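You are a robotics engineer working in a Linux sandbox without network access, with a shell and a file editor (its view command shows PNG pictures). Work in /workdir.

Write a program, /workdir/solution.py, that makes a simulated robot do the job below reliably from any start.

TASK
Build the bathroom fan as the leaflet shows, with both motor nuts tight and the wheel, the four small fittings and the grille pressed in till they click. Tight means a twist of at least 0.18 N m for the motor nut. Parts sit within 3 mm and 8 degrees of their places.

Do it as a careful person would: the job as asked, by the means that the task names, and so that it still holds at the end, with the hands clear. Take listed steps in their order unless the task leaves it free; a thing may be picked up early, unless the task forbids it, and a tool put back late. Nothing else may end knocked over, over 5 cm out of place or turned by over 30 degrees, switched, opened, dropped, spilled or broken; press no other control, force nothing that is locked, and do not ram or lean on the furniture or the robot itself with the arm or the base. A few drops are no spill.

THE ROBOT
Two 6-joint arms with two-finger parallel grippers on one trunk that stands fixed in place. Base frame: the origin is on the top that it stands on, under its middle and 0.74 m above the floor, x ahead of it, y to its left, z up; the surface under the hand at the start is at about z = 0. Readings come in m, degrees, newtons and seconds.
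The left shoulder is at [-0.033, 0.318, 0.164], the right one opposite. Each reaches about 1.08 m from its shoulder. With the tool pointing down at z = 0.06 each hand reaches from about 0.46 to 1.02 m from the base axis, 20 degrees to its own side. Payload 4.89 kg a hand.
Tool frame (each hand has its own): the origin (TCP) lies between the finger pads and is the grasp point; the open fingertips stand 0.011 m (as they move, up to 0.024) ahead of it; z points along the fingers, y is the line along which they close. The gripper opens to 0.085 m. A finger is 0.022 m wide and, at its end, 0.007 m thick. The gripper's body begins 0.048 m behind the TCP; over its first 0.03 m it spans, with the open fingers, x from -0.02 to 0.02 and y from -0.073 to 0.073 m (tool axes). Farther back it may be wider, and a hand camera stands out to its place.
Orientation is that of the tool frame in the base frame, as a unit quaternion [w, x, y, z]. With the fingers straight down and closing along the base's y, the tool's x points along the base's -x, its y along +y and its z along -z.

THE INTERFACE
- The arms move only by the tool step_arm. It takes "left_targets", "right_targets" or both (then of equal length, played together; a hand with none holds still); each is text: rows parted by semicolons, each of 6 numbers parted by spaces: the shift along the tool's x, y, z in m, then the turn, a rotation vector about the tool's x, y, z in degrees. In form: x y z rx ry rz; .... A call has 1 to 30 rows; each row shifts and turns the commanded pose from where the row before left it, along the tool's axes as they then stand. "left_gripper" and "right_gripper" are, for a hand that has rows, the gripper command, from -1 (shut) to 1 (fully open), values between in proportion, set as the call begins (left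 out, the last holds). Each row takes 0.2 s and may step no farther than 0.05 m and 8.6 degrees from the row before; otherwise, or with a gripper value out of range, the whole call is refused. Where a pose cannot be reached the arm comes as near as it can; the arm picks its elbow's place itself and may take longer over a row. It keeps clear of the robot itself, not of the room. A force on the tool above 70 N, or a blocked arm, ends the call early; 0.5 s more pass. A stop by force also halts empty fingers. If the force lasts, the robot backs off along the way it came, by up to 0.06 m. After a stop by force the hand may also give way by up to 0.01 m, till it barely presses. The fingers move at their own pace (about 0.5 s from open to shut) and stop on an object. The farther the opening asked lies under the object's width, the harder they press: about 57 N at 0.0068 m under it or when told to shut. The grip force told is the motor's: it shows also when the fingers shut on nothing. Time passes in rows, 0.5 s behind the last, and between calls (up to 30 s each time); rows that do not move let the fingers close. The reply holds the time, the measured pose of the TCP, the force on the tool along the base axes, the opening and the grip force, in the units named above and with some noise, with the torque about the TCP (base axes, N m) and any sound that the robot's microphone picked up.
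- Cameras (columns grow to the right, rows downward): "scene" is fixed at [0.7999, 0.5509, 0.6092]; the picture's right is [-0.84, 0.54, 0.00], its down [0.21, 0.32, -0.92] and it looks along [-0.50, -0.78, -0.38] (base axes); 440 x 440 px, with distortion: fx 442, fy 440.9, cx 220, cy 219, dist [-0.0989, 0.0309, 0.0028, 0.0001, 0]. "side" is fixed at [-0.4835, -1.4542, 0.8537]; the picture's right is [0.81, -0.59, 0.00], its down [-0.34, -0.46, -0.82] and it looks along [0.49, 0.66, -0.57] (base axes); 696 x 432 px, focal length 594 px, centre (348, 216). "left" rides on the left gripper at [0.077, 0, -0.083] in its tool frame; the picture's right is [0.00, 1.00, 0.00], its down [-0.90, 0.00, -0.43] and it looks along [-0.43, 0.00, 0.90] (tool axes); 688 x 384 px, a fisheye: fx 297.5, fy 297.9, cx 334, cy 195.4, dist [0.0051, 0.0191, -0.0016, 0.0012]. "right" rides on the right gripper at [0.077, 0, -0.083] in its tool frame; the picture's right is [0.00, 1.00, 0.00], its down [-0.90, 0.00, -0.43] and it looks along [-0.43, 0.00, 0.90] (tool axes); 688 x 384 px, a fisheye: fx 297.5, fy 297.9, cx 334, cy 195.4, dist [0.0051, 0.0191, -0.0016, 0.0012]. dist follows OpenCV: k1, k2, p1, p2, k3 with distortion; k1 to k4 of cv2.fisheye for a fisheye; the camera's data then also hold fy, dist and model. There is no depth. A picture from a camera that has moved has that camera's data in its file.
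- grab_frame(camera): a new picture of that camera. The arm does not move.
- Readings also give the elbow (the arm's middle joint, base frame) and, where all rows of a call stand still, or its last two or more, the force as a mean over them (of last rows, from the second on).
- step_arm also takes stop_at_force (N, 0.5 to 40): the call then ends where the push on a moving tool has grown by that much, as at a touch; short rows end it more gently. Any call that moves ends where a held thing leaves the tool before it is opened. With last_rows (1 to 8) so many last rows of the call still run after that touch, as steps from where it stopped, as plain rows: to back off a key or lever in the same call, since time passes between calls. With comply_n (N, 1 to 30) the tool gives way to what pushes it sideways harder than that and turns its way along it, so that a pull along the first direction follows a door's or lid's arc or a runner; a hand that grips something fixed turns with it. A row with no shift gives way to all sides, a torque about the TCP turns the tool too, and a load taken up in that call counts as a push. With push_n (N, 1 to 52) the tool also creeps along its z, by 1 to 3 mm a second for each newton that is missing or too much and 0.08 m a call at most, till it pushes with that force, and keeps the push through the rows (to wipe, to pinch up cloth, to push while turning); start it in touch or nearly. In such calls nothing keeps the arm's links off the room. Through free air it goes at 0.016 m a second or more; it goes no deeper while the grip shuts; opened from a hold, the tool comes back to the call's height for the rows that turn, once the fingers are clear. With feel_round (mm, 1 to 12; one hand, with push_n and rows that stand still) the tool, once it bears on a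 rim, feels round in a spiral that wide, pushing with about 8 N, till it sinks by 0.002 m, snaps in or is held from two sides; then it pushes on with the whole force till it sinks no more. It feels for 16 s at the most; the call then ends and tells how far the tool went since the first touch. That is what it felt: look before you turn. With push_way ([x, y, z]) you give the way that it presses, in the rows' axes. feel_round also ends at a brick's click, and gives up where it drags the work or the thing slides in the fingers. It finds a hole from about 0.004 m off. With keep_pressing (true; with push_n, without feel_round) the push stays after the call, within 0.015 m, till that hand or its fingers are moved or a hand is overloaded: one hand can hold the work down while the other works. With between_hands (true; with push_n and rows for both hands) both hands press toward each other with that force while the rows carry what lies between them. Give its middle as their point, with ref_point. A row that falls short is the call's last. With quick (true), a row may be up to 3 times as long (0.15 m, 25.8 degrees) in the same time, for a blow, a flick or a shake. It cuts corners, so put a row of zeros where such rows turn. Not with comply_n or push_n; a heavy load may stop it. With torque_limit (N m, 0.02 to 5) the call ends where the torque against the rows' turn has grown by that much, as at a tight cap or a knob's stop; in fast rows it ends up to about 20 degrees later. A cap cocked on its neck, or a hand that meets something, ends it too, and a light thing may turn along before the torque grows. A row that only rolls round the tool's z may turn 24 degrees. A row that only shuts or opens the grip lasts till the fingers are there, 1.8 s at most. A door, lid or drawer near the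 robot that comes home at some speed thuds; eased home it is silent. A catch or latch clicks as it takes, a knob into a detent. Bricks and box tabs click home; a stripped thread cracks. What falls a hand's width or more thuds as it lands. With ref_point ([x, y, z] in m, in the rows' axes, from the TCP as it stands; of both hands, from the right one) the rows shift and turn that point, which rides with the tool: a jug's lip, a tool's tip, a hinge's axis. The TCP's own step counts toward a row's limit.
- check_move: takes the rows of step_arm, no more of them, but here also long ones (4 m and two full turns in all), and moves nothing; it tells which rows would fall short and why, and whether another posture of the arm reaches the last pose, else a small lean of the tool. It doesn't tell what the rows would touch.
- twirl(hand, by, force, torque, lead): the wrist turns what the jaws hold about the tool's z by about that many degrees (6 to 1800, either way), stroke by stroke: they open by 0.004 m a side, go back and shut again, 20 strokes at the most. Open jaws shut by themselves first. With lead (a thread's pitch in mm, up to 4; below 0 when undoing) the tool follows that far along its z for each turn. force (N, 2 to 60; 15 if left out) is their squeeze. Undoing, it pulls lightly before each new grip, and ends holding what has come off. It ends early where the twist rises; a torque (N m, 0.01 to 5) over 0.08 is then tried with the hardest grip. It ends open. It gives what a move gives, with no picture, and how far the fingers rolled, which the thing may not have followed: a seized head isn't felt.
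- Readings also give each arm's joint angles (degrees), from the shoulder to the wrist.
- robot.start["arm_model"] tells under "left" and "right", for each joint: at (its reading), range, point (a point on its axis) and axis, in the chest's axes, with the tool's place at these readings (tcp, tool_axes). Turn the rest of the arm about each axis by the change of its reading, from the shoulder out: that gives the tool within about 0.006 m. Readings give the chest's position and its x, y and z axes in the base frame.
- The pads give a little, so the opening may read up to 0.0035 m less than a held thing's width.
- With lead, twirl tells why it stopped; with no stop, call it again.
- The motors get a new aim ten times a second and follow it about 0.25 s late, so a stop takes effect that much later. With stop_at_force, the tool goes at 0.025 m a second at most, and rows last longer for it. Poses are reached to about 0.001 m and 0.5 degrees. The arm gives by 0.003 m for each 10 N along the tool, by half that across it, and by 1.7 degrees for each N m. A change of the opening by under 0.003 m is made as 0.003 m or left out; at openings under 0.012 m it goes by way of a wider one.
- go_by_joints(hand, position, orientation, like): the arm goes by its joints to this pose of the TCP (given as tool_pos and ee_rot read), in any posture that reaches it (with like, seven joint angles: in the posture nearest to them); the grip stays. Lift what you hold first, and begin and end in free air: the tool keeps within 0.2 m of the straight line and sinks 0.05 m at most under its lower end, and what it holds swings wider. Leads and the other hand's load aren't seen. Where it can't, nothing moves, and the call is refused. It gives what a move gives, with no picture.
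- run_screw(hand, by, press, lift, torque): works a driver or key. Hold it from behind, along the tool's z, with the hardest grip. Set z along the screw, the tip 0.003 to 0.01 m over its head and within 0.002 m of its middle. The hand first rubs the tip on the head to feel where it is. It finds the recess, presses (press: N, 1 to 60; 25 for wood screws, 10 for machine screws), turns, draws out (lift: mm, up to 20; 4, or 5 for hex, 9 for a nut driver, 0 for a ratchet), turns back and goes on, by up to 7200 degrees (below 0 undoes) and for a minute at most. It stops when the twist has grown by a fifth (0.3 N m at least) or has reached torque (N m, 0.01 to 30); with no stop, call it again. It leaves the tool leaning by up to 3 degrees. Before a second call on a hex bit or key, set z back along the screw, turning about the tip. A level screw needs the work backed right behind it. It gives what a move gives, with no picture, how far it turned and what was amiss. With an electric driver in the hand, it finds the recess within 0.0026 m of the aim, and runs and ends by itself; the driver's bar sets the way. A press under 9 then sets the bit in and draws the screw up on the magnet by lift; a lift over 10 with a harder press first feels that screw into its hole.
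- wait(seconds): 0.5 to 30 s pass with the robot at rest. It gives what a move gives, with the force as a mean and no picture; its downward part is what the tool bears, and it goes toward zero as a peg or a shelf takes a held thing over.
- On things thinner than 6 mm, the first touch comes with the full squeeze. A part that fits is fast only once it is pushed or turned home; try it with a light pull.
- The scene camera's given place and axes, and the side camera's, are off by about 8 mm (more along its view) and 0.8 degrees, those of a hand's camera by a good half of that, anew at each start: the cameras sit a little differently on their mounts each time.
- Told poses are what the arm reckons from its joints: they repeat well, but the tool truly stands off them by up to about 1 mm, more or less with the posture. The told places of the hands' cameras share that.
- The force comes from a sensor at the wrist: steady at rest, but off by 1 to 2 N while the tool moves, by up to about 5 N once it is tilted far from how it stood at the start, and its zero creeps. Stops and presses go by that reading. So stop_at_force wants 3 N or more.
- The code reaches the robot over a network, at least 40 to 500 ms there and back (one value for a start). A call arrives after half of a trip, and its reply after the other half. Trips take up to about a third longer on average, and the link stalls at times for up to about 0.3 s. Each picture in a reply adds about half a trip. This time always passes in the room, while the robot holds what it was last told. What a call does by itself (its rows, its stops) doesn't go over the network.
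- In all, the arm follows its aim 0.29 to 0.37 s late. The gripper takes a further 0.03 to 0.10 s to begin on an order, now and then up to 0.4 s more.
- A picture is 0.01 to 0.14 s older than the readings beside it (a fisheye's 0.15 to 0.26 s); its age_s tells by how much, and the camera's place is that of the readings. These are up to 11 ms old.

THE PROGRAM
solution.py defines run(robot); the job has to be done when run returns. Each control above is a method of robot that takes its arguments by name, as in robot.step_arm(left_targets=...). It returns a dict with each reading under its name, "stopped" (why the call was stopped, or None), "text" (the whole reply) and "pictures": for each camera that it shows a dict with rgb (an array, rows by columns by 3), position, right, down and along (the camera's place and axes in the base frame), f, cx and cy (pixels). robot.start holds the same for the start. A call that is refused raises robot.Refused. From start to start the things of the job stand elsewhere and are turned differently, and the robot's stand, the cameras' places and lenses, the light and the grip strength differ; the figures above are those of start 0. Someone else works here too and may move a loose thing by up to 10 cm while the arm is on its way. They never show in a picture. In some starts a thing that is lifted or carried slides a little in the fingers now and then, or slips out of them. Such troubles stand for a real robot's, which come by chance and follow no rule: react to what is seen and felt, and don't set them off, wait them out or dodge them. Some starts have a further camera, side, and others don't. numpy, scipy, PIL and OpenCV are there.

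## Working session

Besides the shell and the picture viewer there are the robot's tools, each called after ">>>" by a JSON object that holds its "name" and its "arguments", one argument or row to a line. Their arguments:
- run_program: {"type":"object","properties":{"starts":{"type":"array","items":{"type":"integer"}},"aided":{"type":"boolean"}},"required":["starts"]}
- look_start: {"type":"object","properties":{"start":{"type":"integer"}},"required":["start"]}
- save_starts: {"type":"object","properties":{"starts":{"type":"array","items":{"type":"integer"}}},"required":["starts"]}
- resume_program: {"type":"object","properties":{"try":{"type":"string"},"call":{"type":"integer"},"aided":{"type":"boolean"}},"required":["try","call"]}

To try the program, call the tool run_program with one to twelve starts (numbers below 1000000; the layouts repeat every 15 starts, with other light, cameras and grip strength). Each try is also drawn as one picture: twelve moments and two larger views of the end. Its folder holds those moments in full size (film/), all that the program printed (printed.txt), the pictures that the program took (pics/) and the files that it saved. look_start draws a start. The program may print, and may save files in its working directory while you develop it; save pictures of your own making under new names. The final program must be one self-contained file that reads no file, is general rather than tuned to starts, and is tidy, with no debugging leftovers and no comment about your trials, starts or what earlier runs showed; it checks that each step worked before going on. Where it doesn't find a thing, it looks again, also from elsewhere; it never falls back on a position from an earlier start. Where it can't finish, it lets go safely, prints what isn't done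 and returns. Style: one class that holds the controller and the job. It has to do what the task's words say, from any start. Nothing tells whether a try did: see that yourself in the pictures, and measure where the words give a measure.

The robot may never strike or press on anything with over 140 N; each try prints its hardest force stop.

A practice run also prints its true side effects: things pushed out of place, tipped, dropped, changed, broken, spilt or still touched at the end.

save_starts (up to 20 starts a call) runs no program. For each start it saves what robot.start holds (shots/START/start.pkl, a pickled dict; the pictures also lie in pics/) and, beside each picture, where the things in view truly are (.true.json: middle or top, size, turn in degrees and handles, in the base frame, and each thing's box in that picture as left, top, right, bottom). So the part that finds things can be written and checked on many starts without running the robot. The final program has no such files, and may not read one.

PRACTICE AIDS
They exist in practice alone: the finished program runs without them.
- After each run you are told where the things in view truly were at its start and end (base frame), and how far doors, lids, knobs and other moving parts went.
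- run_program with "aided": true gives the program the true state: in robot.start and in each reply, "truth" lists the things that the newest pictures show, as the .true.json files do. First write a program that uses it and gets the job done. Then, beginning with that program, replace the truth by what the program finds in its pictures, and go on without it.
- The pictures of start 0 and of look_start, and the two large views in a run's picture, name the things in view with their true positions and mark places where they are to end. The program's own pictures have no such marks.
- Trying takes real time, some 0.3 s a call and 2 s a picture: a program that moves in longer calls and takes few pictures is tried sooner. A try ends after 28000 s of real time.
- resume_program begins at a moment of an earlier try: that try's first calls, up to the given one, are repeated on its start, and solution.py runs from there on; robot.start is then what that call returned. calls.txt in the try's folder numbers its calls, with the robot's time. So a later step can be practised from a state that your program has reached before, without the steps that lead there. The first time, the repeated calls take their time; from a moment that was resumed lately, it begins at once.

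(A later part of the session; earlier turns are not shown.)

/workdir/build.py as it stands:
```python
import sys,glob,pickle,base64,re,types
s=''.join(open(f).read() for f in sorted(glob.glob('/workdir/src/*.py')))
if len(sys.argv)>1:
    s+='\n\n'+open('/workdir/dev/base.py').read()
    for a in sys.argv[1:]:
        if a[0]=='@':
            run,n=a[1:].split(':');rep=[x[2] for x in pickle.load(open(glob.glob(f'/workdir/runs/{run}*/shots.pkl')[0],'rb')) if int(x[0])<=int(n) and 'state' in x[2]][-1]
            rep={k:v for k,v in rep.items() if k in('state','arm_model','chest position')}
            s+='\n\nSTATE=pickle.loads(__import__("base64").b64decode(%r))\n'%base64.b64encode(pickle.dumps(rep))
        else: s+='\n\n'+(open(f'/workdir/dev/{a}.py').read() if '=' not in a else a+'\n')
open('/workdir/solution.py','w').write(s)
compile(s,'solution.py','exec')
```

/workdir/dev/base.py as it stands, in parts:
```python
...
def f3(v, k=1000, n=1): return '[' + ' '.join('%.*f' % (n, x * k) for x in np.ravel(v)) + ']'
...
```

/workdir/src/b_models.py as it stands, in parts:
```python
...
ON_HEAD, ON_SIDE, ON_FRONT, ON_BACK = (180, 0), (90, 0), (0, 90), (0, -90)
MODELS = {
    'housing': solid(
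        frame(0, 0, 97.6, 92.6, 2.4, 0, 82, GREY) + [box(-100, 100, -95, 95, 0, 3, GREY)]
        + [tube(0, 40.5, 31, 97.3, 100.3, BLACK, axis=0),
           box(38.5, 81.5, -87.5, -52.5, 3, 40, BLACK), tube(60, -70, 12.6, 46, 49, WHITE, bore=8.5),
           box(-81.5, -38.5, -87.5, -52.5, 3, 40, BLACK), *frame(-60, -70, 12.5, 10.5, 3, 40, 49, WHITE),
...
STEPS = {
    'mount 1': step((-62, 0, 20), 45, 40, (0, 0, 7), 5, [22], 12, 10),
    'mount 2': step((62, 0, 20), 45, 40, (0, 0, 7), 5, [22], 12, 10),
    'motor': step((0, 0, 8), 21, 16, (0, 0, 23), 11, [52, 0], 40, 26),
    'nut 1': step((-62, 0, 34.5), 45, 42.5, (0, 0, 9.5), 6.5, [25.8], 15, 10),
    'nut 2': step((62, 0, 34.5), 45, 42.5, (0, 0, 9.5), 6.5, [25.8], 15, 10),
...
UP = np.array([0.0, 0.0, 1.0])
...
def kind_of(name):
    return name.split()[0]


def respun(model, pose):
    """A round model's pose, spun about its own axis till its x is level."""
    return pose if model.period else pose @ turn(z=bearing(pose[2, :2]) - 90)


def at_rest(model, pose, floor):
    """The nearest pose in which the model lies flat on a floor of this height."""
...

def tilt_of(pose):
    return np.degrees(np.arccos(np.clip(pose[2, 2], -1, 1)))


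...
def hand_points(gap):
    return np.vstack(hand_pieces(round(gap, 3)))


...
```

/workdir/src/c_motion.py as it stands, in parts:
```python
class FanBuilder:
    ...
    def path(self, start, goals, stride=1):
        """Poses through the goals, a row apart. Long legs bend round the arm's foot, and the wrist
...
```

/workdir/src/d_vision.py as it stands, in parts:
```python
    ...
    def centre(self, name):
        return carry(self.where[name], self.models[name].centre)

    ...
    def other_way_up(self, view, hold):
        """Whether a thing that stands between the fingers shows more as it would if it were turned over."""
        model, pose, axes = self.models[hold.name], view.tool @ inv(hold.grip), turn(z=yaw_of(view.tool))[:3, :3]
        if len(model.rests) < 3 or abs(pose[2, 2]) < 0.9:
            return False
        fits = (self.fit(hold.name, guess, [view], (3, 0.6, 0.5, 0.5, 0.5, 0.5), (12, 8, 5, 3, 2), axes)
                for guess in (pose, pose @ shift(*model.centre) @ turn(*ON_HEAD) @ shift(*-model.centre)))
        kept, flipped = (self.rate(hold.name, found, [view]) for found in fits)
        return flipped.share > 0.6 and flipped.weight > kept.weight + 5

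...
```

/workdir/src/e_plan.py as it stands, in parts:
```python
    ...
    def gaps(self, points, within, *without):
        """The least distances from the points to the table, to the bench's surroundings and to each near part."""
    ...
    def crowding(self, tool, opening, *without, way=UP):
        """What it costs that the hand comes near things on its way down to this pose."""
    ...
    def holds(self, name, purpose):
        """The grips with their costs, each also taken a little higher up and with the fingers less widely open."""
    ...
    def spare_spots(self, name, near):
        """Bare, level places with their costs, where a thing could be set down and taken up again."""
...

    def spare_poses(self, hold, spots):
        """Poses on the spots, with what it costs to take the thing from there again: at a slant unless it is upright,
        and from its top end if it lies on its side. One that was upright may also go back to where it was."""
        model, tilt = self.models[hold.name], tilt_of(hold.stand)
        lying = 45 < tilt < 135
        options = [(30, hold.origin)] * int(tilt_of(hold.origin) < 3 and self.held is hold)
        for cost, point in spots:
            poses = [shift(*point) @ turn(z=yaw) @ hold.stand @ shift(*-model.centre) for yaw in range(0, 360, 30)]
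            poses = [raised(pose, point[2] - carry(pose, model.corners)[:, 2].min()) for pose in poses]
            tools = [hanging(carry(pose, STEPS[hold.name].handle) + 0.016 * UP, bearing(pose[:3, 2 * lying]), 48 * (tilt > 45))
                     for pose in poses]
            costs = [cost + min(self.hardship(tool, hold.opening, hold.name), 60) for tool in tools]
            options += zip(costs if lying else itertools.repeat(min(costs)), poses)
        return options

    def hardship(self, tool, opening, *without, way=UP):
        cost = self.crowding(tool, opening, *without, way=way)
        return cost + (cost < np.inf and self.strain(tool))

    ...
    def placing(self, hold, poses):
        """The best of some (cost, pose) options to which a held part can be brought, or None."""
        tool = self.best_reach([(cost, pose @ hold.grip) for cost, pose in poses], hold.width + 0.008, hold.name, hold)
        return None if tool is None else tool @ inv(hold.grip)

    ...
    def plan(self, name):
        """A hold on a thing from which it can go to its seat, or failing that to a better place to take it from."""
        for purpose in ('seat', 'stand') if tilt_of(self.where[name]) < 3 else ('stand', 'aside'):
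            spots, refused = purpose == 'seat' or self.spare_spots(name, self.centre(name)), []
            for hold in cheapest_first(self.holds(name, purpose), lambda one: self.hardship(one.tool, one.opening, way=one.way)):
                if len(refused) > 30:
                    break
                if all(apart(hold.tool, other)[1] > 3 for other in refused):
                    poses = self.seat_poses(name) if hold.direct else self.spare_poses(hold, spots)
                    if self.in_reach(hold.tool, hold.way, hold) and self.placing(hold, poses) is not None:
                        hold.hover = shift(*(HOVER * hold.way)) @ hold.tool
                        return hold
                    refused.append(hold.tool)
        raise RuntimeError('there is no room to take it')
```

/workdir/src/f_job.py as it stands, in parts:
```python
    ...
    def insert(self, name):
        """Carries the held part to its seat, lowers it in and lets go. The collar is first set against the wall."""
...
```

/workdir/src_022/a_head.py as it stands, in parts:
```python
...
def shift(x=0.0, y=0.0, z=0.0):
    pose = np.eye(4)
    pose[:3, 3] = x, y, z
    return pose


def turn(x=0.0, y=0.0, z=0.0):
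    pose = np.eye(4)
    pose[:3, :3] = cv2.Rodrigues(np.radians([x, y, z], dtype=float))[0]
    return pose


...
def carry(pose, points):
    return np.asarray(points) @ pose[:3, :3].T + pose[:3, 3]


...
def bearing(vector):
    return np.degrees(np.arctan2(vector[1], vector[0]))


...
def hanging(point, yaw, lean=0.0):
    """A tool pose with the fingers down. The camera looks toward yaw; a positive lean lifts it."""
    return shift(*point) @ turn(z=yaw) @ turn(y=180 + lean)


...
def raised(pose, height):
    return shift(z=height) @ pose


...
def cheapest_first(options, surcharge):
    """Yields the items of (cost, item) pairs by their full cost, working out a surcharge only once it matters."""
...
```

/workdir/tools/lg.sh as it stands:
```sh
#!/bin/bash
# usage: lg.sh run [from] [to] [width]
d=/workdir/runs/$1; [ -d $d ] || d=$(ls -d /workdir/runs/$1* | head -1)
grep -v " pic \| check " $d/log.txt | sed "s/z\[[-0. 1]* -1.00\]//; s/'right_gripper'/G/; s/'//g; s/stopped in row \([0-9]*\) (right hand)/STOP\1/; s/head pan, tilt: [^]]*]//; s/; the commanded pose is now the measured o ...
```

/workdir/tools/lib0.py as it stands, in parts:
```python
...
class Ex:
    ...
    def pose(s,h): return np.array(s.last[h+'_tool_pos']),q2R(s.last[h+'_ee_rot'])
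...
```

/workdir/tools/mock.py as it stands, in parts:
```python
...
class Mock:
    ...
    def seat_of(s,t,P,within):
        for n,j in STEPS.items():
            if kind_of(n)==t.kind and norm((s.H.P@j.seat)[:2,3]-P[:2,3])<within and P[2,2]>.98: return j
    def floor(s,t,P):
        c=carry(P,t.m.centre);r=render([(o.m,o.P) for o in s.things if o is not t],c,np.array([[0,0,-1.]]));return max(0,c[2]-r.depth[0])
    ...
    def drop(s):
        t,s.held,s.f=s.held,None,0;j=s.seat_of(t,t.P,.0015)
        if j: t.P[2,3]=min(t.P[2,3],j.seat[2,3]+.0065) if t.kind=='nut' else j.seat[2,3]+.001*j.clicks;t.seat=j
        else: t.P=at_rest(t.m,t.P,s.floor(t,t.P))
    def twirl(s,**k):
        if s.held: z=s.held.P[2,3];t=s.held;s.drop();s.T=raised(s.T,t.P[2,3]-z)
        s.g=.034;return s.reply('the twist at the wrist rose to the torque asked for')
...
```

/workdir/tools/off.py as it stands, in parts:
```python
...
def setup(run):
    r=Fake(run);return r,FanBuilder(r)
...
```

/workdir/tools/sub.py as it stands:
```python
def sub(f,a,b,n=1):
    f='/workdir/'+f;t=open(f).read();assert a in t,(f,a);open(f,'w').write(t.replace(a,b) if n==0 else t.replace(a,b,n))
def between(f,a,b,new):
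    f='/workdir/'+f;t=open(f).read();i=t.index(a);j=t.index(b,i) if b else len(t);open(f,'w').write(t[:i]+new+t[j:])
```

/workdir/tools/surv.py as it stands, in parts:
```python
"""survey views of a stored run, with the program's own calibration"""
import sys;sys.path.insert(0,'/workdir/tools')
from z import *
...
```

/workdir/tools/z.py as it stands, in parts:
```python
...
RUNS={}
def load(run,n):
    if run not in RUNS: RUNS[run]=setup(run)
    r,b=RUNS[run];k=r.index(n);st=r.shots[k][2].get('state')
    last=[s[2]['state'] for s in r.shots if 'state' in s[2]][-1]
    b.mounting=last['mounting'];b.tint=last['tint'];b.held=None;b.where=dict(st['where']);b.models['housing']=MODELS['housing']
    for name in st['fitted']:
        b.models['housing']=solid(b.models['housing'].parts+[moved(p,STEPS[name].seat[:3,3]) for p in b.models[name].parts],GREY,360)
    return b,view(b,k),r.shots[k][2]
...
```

```bash
cd /workdir && tools/lg.sh mock11 28 150 170 | grep -n ">>\|====" | head -60
```

```text
3:   >> mount 1 1.07 [54.0 -204.0 6.0] tilt 0 yaw 180.0 | err [-0.0 -0.0 0.0] tilt 0 yaw -53
7:   >> load 1 [53.9 -204.0 6.0] tilt 0 yaw 180.0 slid [-0.0 0.1 0.0] | err [-0.0 0.0 -0.0] tilt 0 yaw -53
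11:   >> mount 1 TROUBLE it has left the fingers 0 
15:   >> mount 1 sought 1.064 [65.5 -193.5 11.0] tilt 90 yaw -53.2 | err [0.1 0.1 0.0] tilt 90 yaw -53
16:   >> mount 1 seated -0.12 [312.1 -647.5 32.7] tilt 0 yaw 90.1 | err [73.1 -499.5 26.7] tilt 0 yaw 129
18:   >> mount 1 1.062 [65.4 -193.5 11.0] tilt 90 yaw 127.1 | err [0.0 0.1 0.0] tilt 90 yaw -53
21:   >> mount 1 1.027 [65.4 -193.5 11.0] tilt 90 yaw -52.7 | err [0.0 0.1 0.0] tilt 90 yaw -53
23:   >> mount 1 1.041 [65.4 -193.5 11.0] tilt 90 yaw 127.2 | err [0.0 0.1 0.0] tilt 90 yaw -53
26:   >> mount 1 1.061 [65.4 -193.5 11.0] tilt 90 yaw -53.0 | err [0.0 0.1 0.0] tilt 90 yaw -53
29:   >> mount 1 1.062 [65.4 -193.5 11.0] tilt 90 yaw -52.9 | err [0.0 0.1 0.0] tilt 90 yaw -53
33:   >> load 1 [65.4 -193.5 11.0] tilt 90 yaw -52.9 slid [-0.0 -0.0 0.0] | err [0.0 -0.0 -0.0] tilt 90 yaw -53
41:   >> mount 1 1.064 [207.9 -80.1 11.0] tilt 90 yaw -143.1 | err [-0.1 -0.1 0.0] tilt 90 yaw 37
44:   >> mount 1 1.031 [208.0 -80.1 11.0] tilt 90 yaw -143.0 | err [-0.0 -0.1 0.0] tilt 90 yaw 37
46:   >> mount 1 1.042 [207.9 -80.1 11.0] tilt 90 yaw -142.9 | err [-0.1 -0.1 0.0] tilt 90 yaw 37
50:   >> load 1 [208.0 -80.0 11.0] tilt 90 yaw -142.9 slid [-0.0 0.0 -0.0] | err [-0.0 -0.0 0.0] tilt 90 yaw 37
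58:   >> mount 1 1.071 [292.0 -88.0 11.0] tilt 90 yaw -113.3 | err [-0.0 0.0 0.0] tilt 90 yaw 67
61:   >> mount 1 1.04 [292.0 -88.0 11.0] tilt 90 yaw 66.9 | err [0.0 0.0 0.0] tilt 90 yaw 67
63:   >> mount 1 1.047 [292.0 -88.0 11.0] tilt 90 yaw 67.0 | err [0.0 0.0 0.0] tilt 90 yaw 67
68:   >> mount 1 TROUBLE it does not sit in the fingers as it should 0 
72:   >> mount 1 sought 1.053 [292.0 -88.0 11.0] tilt 90 yaw -112.5 | err [0.0 0.0 0.0] tilt 90 yaw 67
73:   >> mount 1 seated -0.12 [312.1 -647.5 32.7] tilt 0 yaw 90.1 | err [73.1 -499.5 26.7] tilt 0 yaw 129
75:   >> mount 1 1.072 [292.0 -88.0 11.0] tilt 90 yaw 66.7 | err [-0.0 0.0 0.0] tilt 90 yaw 67
78:   >> mount 1 1.041 [292.0 -88.0 11.0] tilt 90 yaw 66.8 | err [0.0 0.0 0.0] tilt 90 yaw 67
80:   >> mount 1 1.053 [292.0 -88.0 11.0] tilt 90 yaw 66.9 | err [0.0 0.0 0.0] tilt 90 yaw 67
84:   >> load 0.9886 [292.0 -88.0 11.0] tilt 90 yaw 66.9 slid [-0.0 0.0 0.0] | err [-0.0 0.0 0.0] tilt 90 yaw 67
87:   >> mount 1 TROUBLE it has left the fingers 0 
99:   >> housing 0.9843 [312.0 -581.0 41.0] tilt 0 yaw 90.1 | err [0.0 0.0 0.0] tilt 0 yaw 90
100:   >> foot 0 [60.1 -420.1 115.0] tilt 0 yaw 0.0
101:   >> housing 0 [312.0 -581.0 41.0] tilt 0 yaw 90.1 | err [0.0 0.0 0.0] tilt 0 yaw 90
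102:   >> board 1 0 [349.6 -299.7 6.0] tilt 0 yaw 90.1 | err [-0.4 0.3 0.0] tilt 0 yaw -90
103:   >> board 2 0 [350.0 -890.1 6.0] tilt 0 yaw 90.1 | err [-0.0 -0.1 0.0] tilt 0 yaw -90
104:   >> mount 1 0 [290.4 -98.7 6.0] tilt 0 yaw -180.0 | err [-0.3 0.0 0.0] tilt 180 yaw 150
105:   >> mount 2 0 [238.7 -148.1 6.0] tilt 0 yaw -180.0 | err [-0.3 -0.1 0.0] tilt 0 yaw 129
106:   >> motor 0 [325.1 -855.0 38.0] tilt 0 yaw 89.9 | err [0.1 0.0 -0.0] tilt 0 yaw -90
107:   >> nut 1 0 [237.7 -206.8 13.5] tilt 0 yaw -180.0 | err [-0.3 0.2 -0.5] tilt 0 yaw 144
108:   >> nut 2 0 [232.6 -389.8 13.5] tilt 0 yaw -180.0 | err [-0.4 0.2 -0.5] tilt 0 yaw -90
109:   >> wheel 0 [439.2 -856.8 19.0] tilt 0 yaw -180.0 | err [0.2 0.2 0.0] tilt 0 yaw 17
110:   >> gland 0 [140.1 -895.3 14.0] tilt 0 yaw -180.0 | err [0.1 -0.3 0.0] tilt 0 yaw 154
111:   >> receptacle 0 [253.3 -818.2 16.0] tilt 90 yaw 59.8 | err [0.3 -0.2 -0.0] tilt 90 yaw 60
112:   >> sensor 0 [242.2 -970.1 22.0] tilt 0 yaw 90.3 | err [0.2 -0.1 -0.0] tilt 0 yaw -90
113:   >> capacitor 0 [325.3 -982.2 24.5] tilt 0 yaw -180.0 | err [0.3 -0.2 -0.5] tilt 0 yaw -90
114:   >> collar 0 [396.3 -992.9 51.0] tilt 0 yaw -107.9 | err [0.3 0.1 -0.0] tilt 0 yaw -108
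115:   >> grille 0 [383.1 -299.7 22.5] tilt 0 yaw 90.1 | err [0.1 0.3 -0.5] tilt 0 yaw -90
119:   >> mount 1 sought 1.068 [290.7 -98.7 6.0] tilt 0 yaw 180.0 | err [-0.0 0.0 0.0] tilt 180 yaw 150
120:   >> mount 1 seated -0.12 [312.1 -647.5 32.7] tilt 0 yaw 90.1 | err [73.1 -499.5 26.7] tilt 0 yaw 129
122:   >> mount 1 1.07 [290.7 -98.7 6.0] tilt 0 yaw 180.0 | err [-0.0 0.0 0.0] tilt 180 yaw 150
```

```bash
cd /workdir && python3 - <<'EOF'
import sys; sys.path.insert(0,'/workdir/tools')
from sub import *
B,C,D,E,F=['src/'+n for n in ('b_models.py','c_motion.py','d_vision.py','e_plan.py','f_job.py')]
sub(B,"def tilt_of(pose):",'''def turned_over(model, pose):
    return pose @ shift(*model.centre) @ turn(*ON_HEAD) @ shift(*-model.centre)


def tilt_of(pose):''')
sub(D,"(pose, pose @ shift(*model.centre) @ turn(*ON_HEAD) @ shift(*-model.centre)))","(pose, turned_over(model, pose)))")
between(E,"    def spare_poses","    def hardship",'''    def retaking(self, name, pose):
        """What it costs to take a thing from this pose: at a slant unless it is upright, and from its top end
        if it lies on its side."""
        job, tilt = STEPS[name], tilt_of(pose)
        tool = hanging(carry(pose, job.handle) + 0.016 * UP, bearing(pose[:3, 2 * (45 < tilt < 135)]), 48 * (tilt > 45))
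        return min(self.hardship(tool, job.widths[0] + 0.012, name), 60)

    def spare_poses(self, hold, spots):
        """Poses on the spots, with their costs. A thing that was upright may also go back to where it was."""
        model = self.models[hold.name]
        options = [(30, hold.origin)] * int(tilt_of(hold.origin) < 3 and self.held is hold)
        for cost, point in spots:
            poses = [shift(*point) @ turn(z=yaw) @ hold.stand @ shift(*-model.centre) for yaw in range(0, 360, 30)]
            poses = [raised(pose, point[2] - carry(pose, model.corners)[:, 2].min()) for pose in poses]
            costs = [cost + self.retaking(hold.name, pose) for pose in poses]
            options += zip(costs if 45 < tilt_of(hold.stand) < 135 else itertools.repeat(min(costs)), poses)
        return options

''')
sub(E,'''better place to take it from."""
''','''better place to take it from.
        Either end of a mount may be its top."""
        if kind_of(name) == 'mount' and tilt_of(self.where[name]) > 45:
            ends = self.where[name], turned_over(self.models[name], self.where[name])
            self.where[name] = min(ends, key=lambda pose: self.retaking(name, pose) + tilt_of(pose) / 3 + pose[0, 2])
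''')
EOF
python3 build.py j; export OMP_NUM_THREADS=1; timeout 280 python3 tools/mock.py 11 7 > /tmp/m8.out 2>&1; cat /tmp/m8.out;  tools/lg.sh mock11 | grep "=====\|TROUBLE"
```

```text
MOCK slip mount [ 0.053 -0.186  0.122]
mount 1: it has left the fingers
mount 1: it does not sit in the fingers as it should
MOCK slip mount [ 0.098 -0.143  0.136]
mount 1: it has left the fingers
mount 1: it does not find its way in
mount 1: it does not find its way in
mount 1: it does not find its way in
MOCK slip mount [ 0.29 -0.61  0.14]
mount 1: it has left the fingers
mount 1: there is no room to take it
mount 1: there is no room to take it
mount 1: there is no room to take it
Not done: mount 1, mount 2, motor, nut 1, nut 2, wheel, gland, receptacle, sensor, capacitor, collar, grille
===== mount 1 cpu 19
   >> mount 1 TROUBLE it has left the fingers 0 
   >> mount 1 TROUBLE it does not sit in the fingers as it should 0 
   >> mount 1 TROUBLE it has left the fingers 0 
   >> mount 1 TROUBLE it does not find its way in 0 
   >> mount 1 TROUBLE it does not find its way in 0 
   >> mount 1 TROUBLE it does not find its way in 0 
   >> mount 1 TROUBLE it has left the fingers 0 
   >> mount 1 TROUBLE there is no room to take it 0 
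   >> mount 1 TROUBLE there is no room to take it 0 
   >> mount 1 TROUBLE there is no room to take it 0 
```

```bash
cd /workdir && tools/lg.sh mock11 | sed -n 36,150p | cut -c1-190 | grep -v "sought\|seated" | head -100
```

```text
41 t17 R x3  [54.0 -200.7 149.8] yaw 90.0 z[-0.00 -0.17 -0.98] F [0.0 0.0 0.0] Tz 0.00 g 21.8/50 
43 t18 R x25  [53.5 -182.2 149.8] yaw 90.0 z[-0.00 -0.17 -0.98] F [0.0 0.0 0.0] Tz 0.00 g 18.3/0 a held thing left the tool
   >> mount 1 TROUBLE it has left the fingers 0 
44 t19 R x1 {stop_at_force: 15} [53.5 -182.2 149.8] yaw 90.0 z[-0.00 -0.17 -0.98] F [0.0 0.0 0.0] Tz 0.00 g 18.3/0 
46 t20 R x11 {G: 1.0} [79.2 -196.1 147.3] yaw -208.4 z[-0.15 0.08 -0.98] F [0.0 0.0 0.0] Tz 0.00 g 85.0/0 
49 t21 R x19 {G: 1.0} [31.6 -201.6 147.3] yaw 41.6 z[0.13 0.12 -0.98] F [0.0 0.0 0.0] Tz 0.00 g 85.0/0 
53 t22 R x13 {G: -0.2} [82.8 -180.6 76.0] yaw 36.8 z[-0.61 -0.46 -0.64] F [0.0 0.0 0.0] Tz 0.00 g 34.0/0 
   >> mount 1 1.056 [65.5 -193.6 11.0] tilt 90 yaw -53.2 | err [0.1 -0.0 0.0] tilt 90 yaw -53
56 t23 R x2  [82.8 -180.6 145.7] yaw 36.8 z[-0.61 -0.46 -0.64] F [0.0 0.0 0.0] Tz 0.00 g 34.0/0 
57 t24 R x15 {G: 1.0} [68.2 -202.5 147.3] yaw -253.2 z[-0.05 0.17 -0.98] F [0.0 0.0 0.0] Tz 0.00 g 85.0/0 
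   >> mount 1 1.02 [65.5 -193.6 11.0] tilt 90 yaw -53.0 | err [0.1 -0.0 0.0] tilt 90 yaw -53
61 t25 R x17 {G: -0.2} [82.8 -180.6 76.0] yaw 37.0 z[-0.61 -0.46 -0.64] F [0.0 0.0 0.0] Tz 0.00 g 34.0/0 
   >> mount 1 1.037 [65.5 -193.6 11.0] tilt 90 yaw -53.0 | err [0.1 0.0 0.0] tilt 90 yaw -53
65 t26 R x1 {G: -0.2} [82.7 -180.5 76.0] yaw 37.0 z[-0.61 -0.46 -0.64] F [0.0 0.0 0.0] Tz 0.00 g 34.0/0 
66 t27 R x2 {stop_at_force: 6} [82.7 -180.5 26.0] yaw 37.0 z[-0.61 -0.46 -0.64] F [0.0 0.0 0.0] Tz 0.00 g 34.0/0 
67 t28 R x1 {G: -0.569} [82.7 -180.5 26.0] yaw 37.0 z[-0.61 -0.46 -0.64] F [0.0 0.0 0.0] Tz 0.00 g 18.3/0 
69 t29 R x1 {G: -0.2} [82.7 -180.5 26.0] yaw 37.0 z[-0.61 -0.46 -0.64] F [0.0 0.0 0.0] Tz 0.00 g 34.0/0 
   >> mount 1 TROUBLE it does not sit in the fingers as it should 0 
70 t30 R x3 {stop_at_force: 15} [82.7 -180.5 145.7] yaw 37.0 z[-0.61 -0.46 -0.64] F [0.0 0.0 0.0] Tz 0.00 g 34.0/0 
72 t31 R x20 {G: 1.0} [106.6 -197.5 147.3] yaw -215.4 z[-0.14 0.10 -0.98] F [0.0 0.0 0.0] Tz 0.00 g 85.0/0 
75 t32 R x19 {G: 1.0} [58.6 -197.2 147.3] yaw 34.6 z[0.14 0.10 -0.98] F [0.0 0.0 0.0] Tz 0.00 g 85.0/0 
79 t33 R x13 {G: -0.2} [82.6 -180.4 76.0] yaw 37.5 z[-0.61 -0.47 -0.64] F [0.0 0.0 0.0] Tz 0.00 g 34.0/0 
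   >> mount 1 1.061 [65.5 -193.6 11.0] tilt 90 yaw -53.3 | err [0.1 -0.0 0.0] tilt 90 yaw -53
82 t34 R x2  [82.6 -180.4 145.7] yaw 37.5 z[-0.61 -0.47 -0.64] F [0.0 0.0 0.0] Tz 0.00 g 34.0/0 
83 t35 R x15 {G: 1.0} [68.3 -202.5 147.3] yaw -252.5 z[-0.05 0.17 -0.98] F [0.0 0.0 0.0] Tz 0.00 g 85.0/0 
   >> mount 1 1.029 [65.5 -193.6 11.0] tilt 90 yaw -53.2 | err [0.1 0.0 0.0] tilt 90 yaw -53
87 t36 R x20 {G: -0.2} [79.6 -183.0 78.5] yaw -143.2 z[-0.40 -0.30 -0.87] F [0.0 0.0 0.0] Tz 0.00 g 34.0/0 
   >> mount 1 1.047 [65.5 -193.6 11.0] tilt 90 yaw -53.0 | err [0.1 0.0 0.0] tilt 90 yaw -53
91 t37 R x1 {G: -0.2} [79.6 -182.9 78.5] yaw -143.0 z[-0.40 -0.30 -0.87] F [0.0 0.0 0.0] Tz 0.00 g 34.0/0 
92 t38 R x2 {stop_at_force: 6} [79.6 -182.9 28.5] yaw -143.0 z[-0.40 -0.30 -0.87] F [0.0 0.0 0.0] Tz 0.00 g 34.0/0 
93 t39 R x1 {G: -0.569} [79.6 -182.9 28.5] yaw -143.0 z[-0.40 -0.30 -0.87] F [0.0 0.0 0.0] Tz 0.00 g 21.2/50 
   >> load 1 [65.5 -193.6 11.0] tilt 90 yaw -53.0 slid [-0.0 0.0 0.0] | err [0.1 0.0 -0.0] tilt 90 yaw -53
95 t40 R x1 {stop_at_force: 12} [79.6 -182.9 36.5] yaw -143.0 z[-0.40 -0.30 -0.87] F [0.0 0.0 0.0] Tz 0.00 g 21.2/50 
96 t41 R x3  [79.6 -182.9 150.5] yaw -143.0 z[-0.40 -0.30 -0.87] F [0.0 0.0 0.0] Tz 0.00 g 21.2/50 
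98 t42 R x30  [103.3 -143.8 156.2] yaw -191.0 z[-0.21 0.04 -0.98] F [0.0 0.0 0.0] Tz 0.00 g 18.3/0 a held thing left the tool
   >> mount 1 TROUBLE it has left the fingers 0 
99 t43 R x1 {stop_at_force: 15} [103.3 -143.8 156.2] yaw -191.0 z[-0.21 0.04 -0.98] F [0.0 0.0 0.0] Tz 0.00 g 18.3/0 
101 t44 R x30 {G: 1.0} [537.0 -693.6 195.2] yaw -23.6 z[-0.13 0.06 -0.99] F [0.0 0.0 0.0] Tz 0.00 g 85.0/0 
102 t45 R x10 {G: 1.0} [300.0 -1016.5 208.7] yaw -90.0 z[-0.00 0.26 -0.97] F [0.0 0.0 0.0] Tz 0.00 g 85.0/0 
105 t46 R x4 {G: 1.0} [330.0 -856.5 208.6] yaw -90.0 z[-0.00 0.26 -0.97] F [0.0 0.0 0.0] Tz 0.00 g 85.0/0 
108 t47 R x9 {G: 1.0} [353.0 -613.3 208.7] yaw -30.0 z[-0.22 0.13 -0.97] F [0.0 0.0 0.0] Tz 0.00 g 85.0/0 
111 t48 R x9 {G: 1.0} [320.3 -353.0 208.7] yaw 40.0 z[-0.20 -0.17 -0.97] F [0.0 0.0 0.0] Tz 0.00 g 85.0/0 
114 t49 R x9 {G: 1.0} [280.0 -173.5 208.6] yaw -270.0 z[0.00 -0.26 -0.97] F [0.0 0.0 0.0] Tz 0.00 g 85.0/0 
117 t50 R x12 {G: 1.0} [339.8 -559.7 150.1] yaw 37.4 z[-0.21 -0.16 -0.97] F [0.0 0.0 0.0] Tz 0.00 g 85.0/0 
120 t51 R x12 {G: 1.0} [307.1 -574.6 193.0] yaw -52.6  F [0.0 0.0 0.0] Tz 0.00 g 85.0/0 
123 t52 R x12 {G: 1.0} [282.0 -613.7 148.1] yaw -132.6 z[0.23 0.25 -0.94] F [0.0 0.0 0.0] Tz 0.00 g 85.0/0 
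126 t53 R x13 {G: 1.0} [300.0 -576.0 164.1] yaw -202.6 z[0.08 -0.03 -1.00] F [0.0 0.0 0.0] Tz 0.00 g 85.0/0 
   >> housing 0.9854 [312.0 -581.0 41.0] tilt 0 yaw 90.1 | err [0.0 0.0 0.0] tilt 0 yaw 90
   >> foot 0 [60.1 -420.1 115.0] tilt 0 yaw 0.0
   >> housing 0 [312.0 -581.0 41.0] tilt 0 yaw 90.1 | err [0.0 0.0 0.0] tilt 0 yaw 90
   >> board 1 0 [349.6 -299.7 6.0] tilt 0 yaw 90.1 | err [-0.4 0.3 0.0] tilt 0 yaw -90
   >> board 2 0 [350.0 -890.0 6.0] tilt 0 yaw 90.1 | err [-0.0 -0.0 0.0] tilt 0 yaw -90
   >> mount 1 0 [86.4 -135.6 6.0] tilt 0 yaw 180.0 | err [-0.4 -0.2 0.0] tilt 180 yaw 79
   >> mount 2 0 [238.7 -148.1 6.0] tilt 0 yaw -180.0 | err [-0.3 -0.1 0.0] tilt 0 yaw 129
   >> motor 0 [325.1 -855.0 38.0] tilt 0 yaw 89.9 | err [0.1 0.0 -0.0] tilt 0 yaw -90
   >> nut 1 0 [237.7 -206.8 13.5] tilt 0 yaw -180.0 | err [-0.3 0.2 -0.5] tilt 0 yaw 144
   >> nut 2 0 [232.6 -389.8 13.5] tilt 0 yaw -180.0 | err [-0.4 0.2 -0.5] tilt 0 yaw -90
   >> wheel 0 [439.2 -856.8 19.0] tilt 0 yaw -180.0 | err [0.2 0.2 0.0] tilt 0 yaw 17
   >> gland 0 [140.1 -895.4 14.0] tilt 0 yaw -180.0 | err [0.1 -0.4 0.0] tilt 0 yaw 154
   >> receptacle 0 [253.3 -818.2 16.0] tilt 90 yaw 59.9 | err [0.3 -0.2 -0.0] tilt 90 yaw 60
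   >> sensor 0 [242.2 -970.1 22.0] tilt 0 yaw 90.3 | err [0.2 -0.1 -0.0] tilt 0 yaw -90
   >> capacitor 0 [325.3 -982.2 24.5] tilt 0 yaw -180.0 | err [0.3 -0.2 -0.5] tilt 0 yaw -90
   >> collar 0 [396.3 -992.9 51.0] tilt 0 yaw -107.9 | err [0.3 0.1 -0.0] tilt 0 yaw -108
   >> grille 0 [383.1 -299.7 22.5] tilt 0 yaw 90.1 | err [0.1 0.3 -0.5] tilt 0 yaw -90
129 t54 R x30 {G: 1.0} [267.4 -204.7 152.5] yaw 16.5 z[0.09 0.03 -1.00] F [0.0 0.0 0.0] Tz 0.00 g 85.0/0 
130 t55 R x15 {G: 1.0} [98.6 -162.2 147.3] yaw -245.3 z[-0.07 0.16 -0.98] F [0.0 0.0 0.0] Tz 0.00 g 85.0/0 
133 t56 R x15 {G: 1.0} [62.3 -152.3 147.3] yaw 34.7 z[0.14 0.10 -0.98] F [0.0 0.0 0.0] Tz 0.00 g 85.0/0 
137 t57 R x5 {G: -0.2} [86.8 -135.4 76.3] yaw 45.0  F [0.0 0.0 0.0] Tz 0.00 g 34.0/0 
   >> mount 1 1.07 [86.8 -135.4 6.0] tilt 0 yaw 180.0 | err [0.0 -0.0 0.0] tilt 180 yaw 79
141 t58 R x1 {G: -0.2} [86.8 -135.4 76.3] yaw 45.0  F [0.0 0.0 0.0] Tz 0.00 g 34.0/0 
142 t59 R x2 {stop_at_force: 6} [86.8 -135.4 26.3] yaw 45.0  F [0.0 0.0 0.0] Tz 0.00 g 34.0/0 
143 t60 R x1 {G: -0.569} [86.8 -135.4 26.3] yaw 45.0  F [0.0 0.0 0.0] Tz 0.00 g 21.8/50 
   >> load 1 [86.8 -135.3 6.0] tilt 0 yaw 180.0 slid [-0.0 0.1 0.0] | err [-0.0 0.1 -0.0] tilt 180 yaw 79
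145 t61 R x1 {stop_at_force: 12} [86.8 -135.4 34.3] yaw 45.0  F [0.0 0.0 0.0] Tz 0.00 g 21.8/50 
146 t62 R x3  [86.8 -135.4 148.3] yaw 45.0  F [0.0 0.0 0.0] Tz 0.00 g 21.8/50 
148 t63 R x18  [312.0 -647.5 148.3] yaw -74.9  F [0.0 0.0 0.0] Tz 0.00 g 21.8/50 
   >> load 1 [312.2 -647.6 127.9] tilt 0 yaw 60.1 slid [-0.1 0.0 0.1] | err [0.1 -0.1 -0.1] tilt 180 yaw -41
   >> housing 0.9777 [311.9 -581.0 41.0] tilt 0 yaw 90.1 | err [-0.1 0.0 0.0] tilt 0 yaw 90
150 t64 R x2 {stop_at_force: 7} [311.8 -647.4 78.4] yaw -74.9  F [0.0 0.0 0.0] Tz 0.00 g 21.8/50 
   >> load 1 [312.0 -647.5 58.0] tilt 0 yaw 60.1 slid [-0.0 0.0 0.0] | err [0.1 -0.1 -0.1] tilt 180 yaw -41
   >> housing 0.9935 [311.9 -581.0 41.0] tilt 0 yaw 90.1 | err [-0.1 0.0 0.0] tilt 0 yaw 90
152 t65 R x1 {stop_at_force: 5} [311.9 -647.4 71.4] yaw -74.9  F [0.0 0.0 0.0] Tz 0.00 g 21.8/50 the force on the tool changed by as much as was asked
153 t66 R x4 {push_n: 9, push_way: [-0.0005, 0.0006, 1.0]} [311.9 -647.4 71.4] yaw -74.9  F [0.0 0.0 0.0] Tz 0.00 g 21.8/50 
154 t67 R x3 {push_n: 9, push_way: [-0.0005, 0.0006, 1.0], feel_round: 4} [311.9 -647.4 71.4] yaw -74.9  F [0.0 0.0 0.0] Tz 0.00 g 21.8/50 
   >> left 0.02498 
   >> mount 1 TROUBLE it does not find its way in 0 
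155 t68 R x2 {stop_at_force: 15} [311.8 -647.4 148.4] yaw -74.9  F [0.0 0.0 0.0] Tz 0.00 g 21.8/50 
157 t69 R x15  [339.7 -559.7 151.6] yaw 37.4 z[-0.21 -0.16 -0.97] F [0.0 0.0 0.0] Tz 0.00 g 21.8/50 
160 t70 R x12  [307.0 -574.6 193.0] yaw -52.6  F [0.0 0.0 0.0] Tz 0.00 g 21.8/50 
163 t71 R x12  [281.8 -613.7 152.2] yaw -132.6 z[0.23 0.25 -0.94] F [0.0 0.0 0.0] Tz 0.00 g 21.8/50 
166 t72 R x13  [299.9 -576.0 164.1] yaw -202.6 z[0.08 -0.03 -1.00] F [0.0 0.0 0.0] Tz 0.00 g 21.8/50 
   >> housing 0.9869 [312.0 -581.0 41.0] tilt 0 yaw 90.1 | err [0.0 0.0 0.0] tilt 0 yaw 90
169 t73 R x16  [312.0 -647.4 148.4] yaw -89.9  F [0.0 0.0 0.0] Tz 0.00 g 21.8/50 
   >> load 1 [312.1 -647.5 128.0] tilt 0 yaw 45.1 slid [-0.0 0.0 0.0] | err [0.0 -0.1 -0.2] tilt 180 yaw -56
   >> housing 0.9721 [311.9 -581.0 41.0] tilt 0 yaw 90.1 | err [-0.1 0.0 0.0] tilt 0 yaw 90
171 t74 R x2 {stop_at_force: 7} [311.9 -647.4 78.4] yaw -89.9  F [0.0 0.0 0.0] Tz 0.00 g 21.8/50 
   >> load 1 [312.0 -647.5 58.0] tilt 0 yaw 45.1 slid [-0.0 -0.0 0.0] | err [-0.0 -0.1 -0.2] tilt 180 yaw -56
   >> housing 0.9961 [311.9 -581.0 41.0] tilt 0 yaw 90.1 | err [-0.1 0.0 0.0] tilt 0 yaw 90
173 t75 R x1 {stop_at_force: 5} [311.9 -647.4 71.4] yaw -89.9  F [0.0 0.0 0.0] Tz 0.00 g 21.8/50 the force on the tool changed by as much as was asked
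174 t76 R x4 {push_n: 9, push_way: [-0.0007, 0.001, 1.0]} [311.9 -647.4 71.4] yaw -89.9  F [0.0 0.0 0.0] Tz 0.00 g 21.8/50 
```

```bash
cd /workdir && tools/lg.sh mock11 | grep -B12 -m1 "no room" | cut -c1-170; cat > /tmp/p1.py <<'EOF'
import sys;sys.path.insert(0,'/workdir/tools')
from z import *
r,b=RUNS.setdefault('mock11',setup('mock11'))
n=r.shots[-1][0]
b,v,rep=load('mock11',n)
name='mount 1'
t=min([t for t in rep['truth'] if 'mount' in t['name']],key=lambda t:t['centre'][1]);print(t)
class R: 
    def check_move(s,**k): return {'text':''}
b.robot=R();b.fitted=rep['state']['fitted']
m=MODELS['mount'];b.where[name]=shift(*t['centre'])@turn(z=t['yaw'])@turn(x=t['tilt'])@shift(*-m.centre)
print(f3(carry(inv(b.where['housing']),t['centre'])))
for p in ('seat','stand','aside'):
    H=b.holds(name,p);c=[b.crowding(h.tool,h.opening,way=h.way) for _,h in H];print(p,len(H),sum(np.isfinite(c)))
    for (k,h),cc in sorted(zip(H,c),key=lambda x:x[0][0]+min(x[1],100))[:5]: print('%.1f'%k,cc,f3(h.tool[:3,3]),f3(h.tool[:3,1],1,2),f3(h.tool[:3,2],1,2),h.width,h.opening,b.gaps(carry(h.tool,hand_points(h.opening)),.005).min())
EOF
python3 /tmp/p1.py
```

```text
   >> mount 1 TROUBLE it does not find its way in 0 
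202 t94 R x2 {stop_at_force: 15} [311.7 -647.5 148.4] yaw -74.9  F [0.0 0.0 0.0] Tz 0.00 g 21.8/50 
204 t95 R x15  [339.7 -559.7 151.5] yaw 37.4 z[-0.21 -0.16 -0.97] F [0.0 0.0 0.0] Tz 0.00 g 21.8/50 
207 t96 R x12  [307.0 -574.6 193.0] yaw -52.6  F [0.0 0.0 0.0] Tz 0.00 g 21.8/50 
210 t97 R x12  [281.8 -613.6 152.1] yaw -132.6 z[0.23 0.25 -0.94] F [0.0 0.0 0.0] Tz 0.00 g 21.8/50 
213 t98 R x13  [286.6 -613.1 153.1] yaw -138.4 z[0.24 0.21 -0.95] F [0.0 0.0 0.0] Tz 0.00 g 18.3/0 a held thing left the tool
   >> mount 1 TROUBLE it has left the fingers 0 
214 t99 R x1 {stop_at_force: 15} [286.6 -613.1 153.1] yaw -138.4 z[0.24 0.21 -0.95] F [0.0 0.0 0.0] Tz 0.00 g 18.3/0 
216 t100 R x19 {G: 1.0} [257.8 -607.8 147.3] yaw -10.4 z[0.17 -0.03 -0.98] F [0.0 0.0 0.0] Tz 0.00 g 85.0/0 
219 t101 R x14 {G: 1.0} [286.8 -583.8 147.3] yaw -90.4 z[-0.00 -0.17 -0.98] F [0.0 0.0 0.0] Tz 0.00 g 85.0/0 
   >> mount 1 sought 1.056 [281.6 -616.1 14.0] tilt 90 yaw 24.9 | err [-0.0 0.1 -0.0] tilt 90 yaw 25
   >> mount 1 seated -0.12 [311.9 -647.3 29.4] tilt 0 yaw 90.1 | err [30.3 -31.1 15.4] tilt 90 yaw 25
   >> mount 1 TROUBLE there is no room to take it 0 
{'name': 'motor mount', 'centre': [0.2816, -0.6162, 0.014], 'yaw': 25, 'tilt': 90}
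[-30.7 30.5 14.0]
seat 0 0
stand 120 0
14.4 inf [290.8 -635.8 29.0] [0.91 0.42 -0.00] [-0.32 0.69 -0.64] 0.022 0.034 -0.0035503619584154565
14.9 inf [291.0 -636.3 27.9] [0.91 0.42 -0.00] [-0.35 0.74 -0.57] 0.022 0.034 -0.003351844552820945
15.9 inf [291.1 -636.6 26.7] [0.91 0.42 -0.00] [-0.37 0.78 -0.50] 0.022 0.034 -0.003176630882583017
16.2 inf [290.8 -635.8 29.0] [0.91 0.42 -0.00] [-0.32 0.69 -0.64] 0.022 0.027999999999999997 -0.002518076177156915
16.3 inf [290.1 -634.3 30.7] [-0.91 -0.42 0.00] [-0.27 0.58 -0.77] 0.022 0.034 -0.004011098769262419
aside 872 48
1.1 0.0 [281.6 -616.2 33.5] [0.42 -0.91 0.00] [0.00 -0.00 -1.00] 0.012 0.024 0.0063453898676047865
1.3 0.0 [280.1 -616.9 33.4] [0.42 -0.91 0.00] [0.08 0.04 -1.00] 0.012 0.024 0.005250447031461698
1.3 0.0 [283.1 -615.5 33.4] [0.42 -0.91 0.00] [-0.08 -0.04 -1.00] 0.012 0.024 0.00540438889419953
1.8 0.06101544686245204 [284.7 -614.8 33.2] [0.42 -0.91 0.00] [-0.16 -0.07 -0.98] 0.012 0.024 0.004505973900031782
1.9 0.0 [281.6 -616.2 33.5] [-0.42 0.91 0.00] [0.00 0.00 -1.00] 0.012 0.024 0.00634538986760479
```

```bash
cd /workdir && cat >> /tmp/p1.py <<'EOF'
b.reading.update(rep);b.aim=b.tool()
spots=b.spare_spots(name,b.centre(name));print(spots)
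for hold in itertools.islice(cheapest_first(b.holds(name,'aside'),lambda one:b.hardship(one.tool,one.opening,way=one.way)),3):
    P=b.spare_poses(hold,spots);print(len(P),[round(float(c),1) for c,_ in P[:14]],b.placing(hold,P))
try: print(b.plan(name).tool)
except RuntimeError as e: print(e)
print(b.where[name])
EOF
python3 /tmp/p1.py | tail -n +15
```

```text
1.9 0.0 [281.6 -616.2 33.5] [-0.42 0.91 0.00] [0.00 0.00 -1.00] 0.012 0.024 0.00634538986760479
[(np.float64(3.051121236529285), array([ 0.12 , -0.812,  0.   ])), (np.float64(4.653503454387888), array([ 0.128, -0.972,  0.   ])), (np.float64(5.088107807474657), array([ 0.256, -0.9  ,  0.006])), (np.float64(5.283142004615205), array([ 0.084, -0.86 ,  0.   ])), (np.float64(5.289332661120872), array([ 0.136, -1.032,  0.   ])), (np.float64(5.946408795587802), array([ 0.084, -0.928,  0.   ])), (np.float64(6.248562586707451), array([ 0.3  , -0.096,  0.   ]))]
84 [3.9, 4.1, 4.7, 6.1, 63.1, 63.1, 63.1, 5.1, 4.3, 4.0, 3.9, 3.9, 5.5, 5.8] [[ 5.73576436e-01  1.35059336e-16  8.19152044e-01  1.15085088e-01]
 [ 8.19152044e-01 -1.78418481e-16 -5.73576436e-01 -8.08558541e-01]
 [ 2.77555756e-17  1.00000000e+00 -2.22044605e-16  1.10000000e-02]
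 [ 0.00000000e+00  0.00000000e+00  0.00000000e+00  1.00000000e+00]]
84 [3.9, 4.1, 4.7, 6.1, 63.1, 63.1, 63.1, 5.1, 4.3, 4.0, 3.9, 3.9, 5.5, 5.8] [[ 5.73576436e-01  1.40239652e-16  8.19152044e-01  1.15085088e-01]
 [ 8.19152044e-01 -1.74398651e-16 -5.73576436e-01 -8.08558541e-01]
 [ 2.54573610e-17  1.00000000e+00 -2.22044605e-16  1.10000000e-02]
 [ 0.00000000e+00  0.00000000e+00  0.00000000e+00  1.00000000e+00]]
84 [3.9, 4.1, 4.7, 6.1, 63.1, 63.1, 63.1, 5.1, 4.3, 4.0, 3.9, 3.9, 5.5, 5.8] [[ 5.73576436e-01  1.22487751e-16  8.19152044e-01  1.15085088e-01]
 [ 8.19152044e-01 -1.85842931e-16 -5.73576436e-01 -8.08558541e-01]
 [ 4.33506771e-17  1.00000000e+00 -2.22044605e-16  1.10000000e-02]
 [ 0.00000000e+00  0.00000000e+00  0.00000000e+00  1.00000000e+00]]
there is no room to take it
[[ 9.06307787e-01  7.76337152e-17 -4.22618262e-01  2.84135710e-01]
 [ 4.22618262e-01 -1.66486040e-16  9.06307787e-01 -6.21637847e-01]
 [ 0.00000000e+00 -1.00000000e+00 -1.83697020e-16  1.40000000e-02]
 [ 0.00000000e+00  0.00000000e+00  0.00000000e+00  1.00000000e+00]]
```

```bash
cd /workdir && python3 - <<'EOF'
import sys; sys.path.insert(0,'/workdir/tools')
from sub import *
sub('src/b_models.py',"return pose @ shift(*model.centre) @ turn(*ON_HEAD) @ shift(*-model.centre)","return respun(model, pose @ shift(*model.centre) @ turn(*ON_HEAD) @ shift(*-model.centre))")
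sub('tools/mock.py',"and P[2,2]>.98: return j","and (abs(P[2,2]) if t.kind=='mount' else P[2,2])>.98: return j")
sub('tools/mock.py',"        else: t.P=at_rest(t.m,t.P,s.floor(t,t.P))\n","        else: t.P=at_rest(t.m,t.P,s.floor(t,t.P))\n        if t.kind=='mount' and t.P[2,2]<-.9: t.P=turned_over(t.m,t.P)\n")
EOF
python3 /tmp/p1.py | tail -n 9; python3 build.py j
```

```text
 [ 0.00000000e+00  0.00000000e+00  0.00000000e+00  1.00000000e+00]]
[[ 9.06307787e-01  4.22618262e-01 -1.18469766e-16  2.81600000e-01]
 [ 4.22618262e-01 -9.06307787e-01 -3.25493006e-16 -6.16200000e-01]
 [-2.44929360e-16  2.44929360e-16 -1.00000000e+00  3.34992174e-02]
 [ 0.00000000e+00  0.00000000e+00  0.00000000e+00  1.00000000e+00]]
[[-9.06307787e-01  3.33569778e-17 -4.22618262e-01  2.84135710e-01]
 [-4.22618262e-01  2.18241850e-16  9.06307787e-01 -6.21637847e-01]
 [ 1.22464680e-16  1.00000000e+00 -1.83697020e-16  1.40000000e-02]
 [ 0.00000000e+00  0.00000000e+00  0.00000000e+00  1.00000000e+00]]
```

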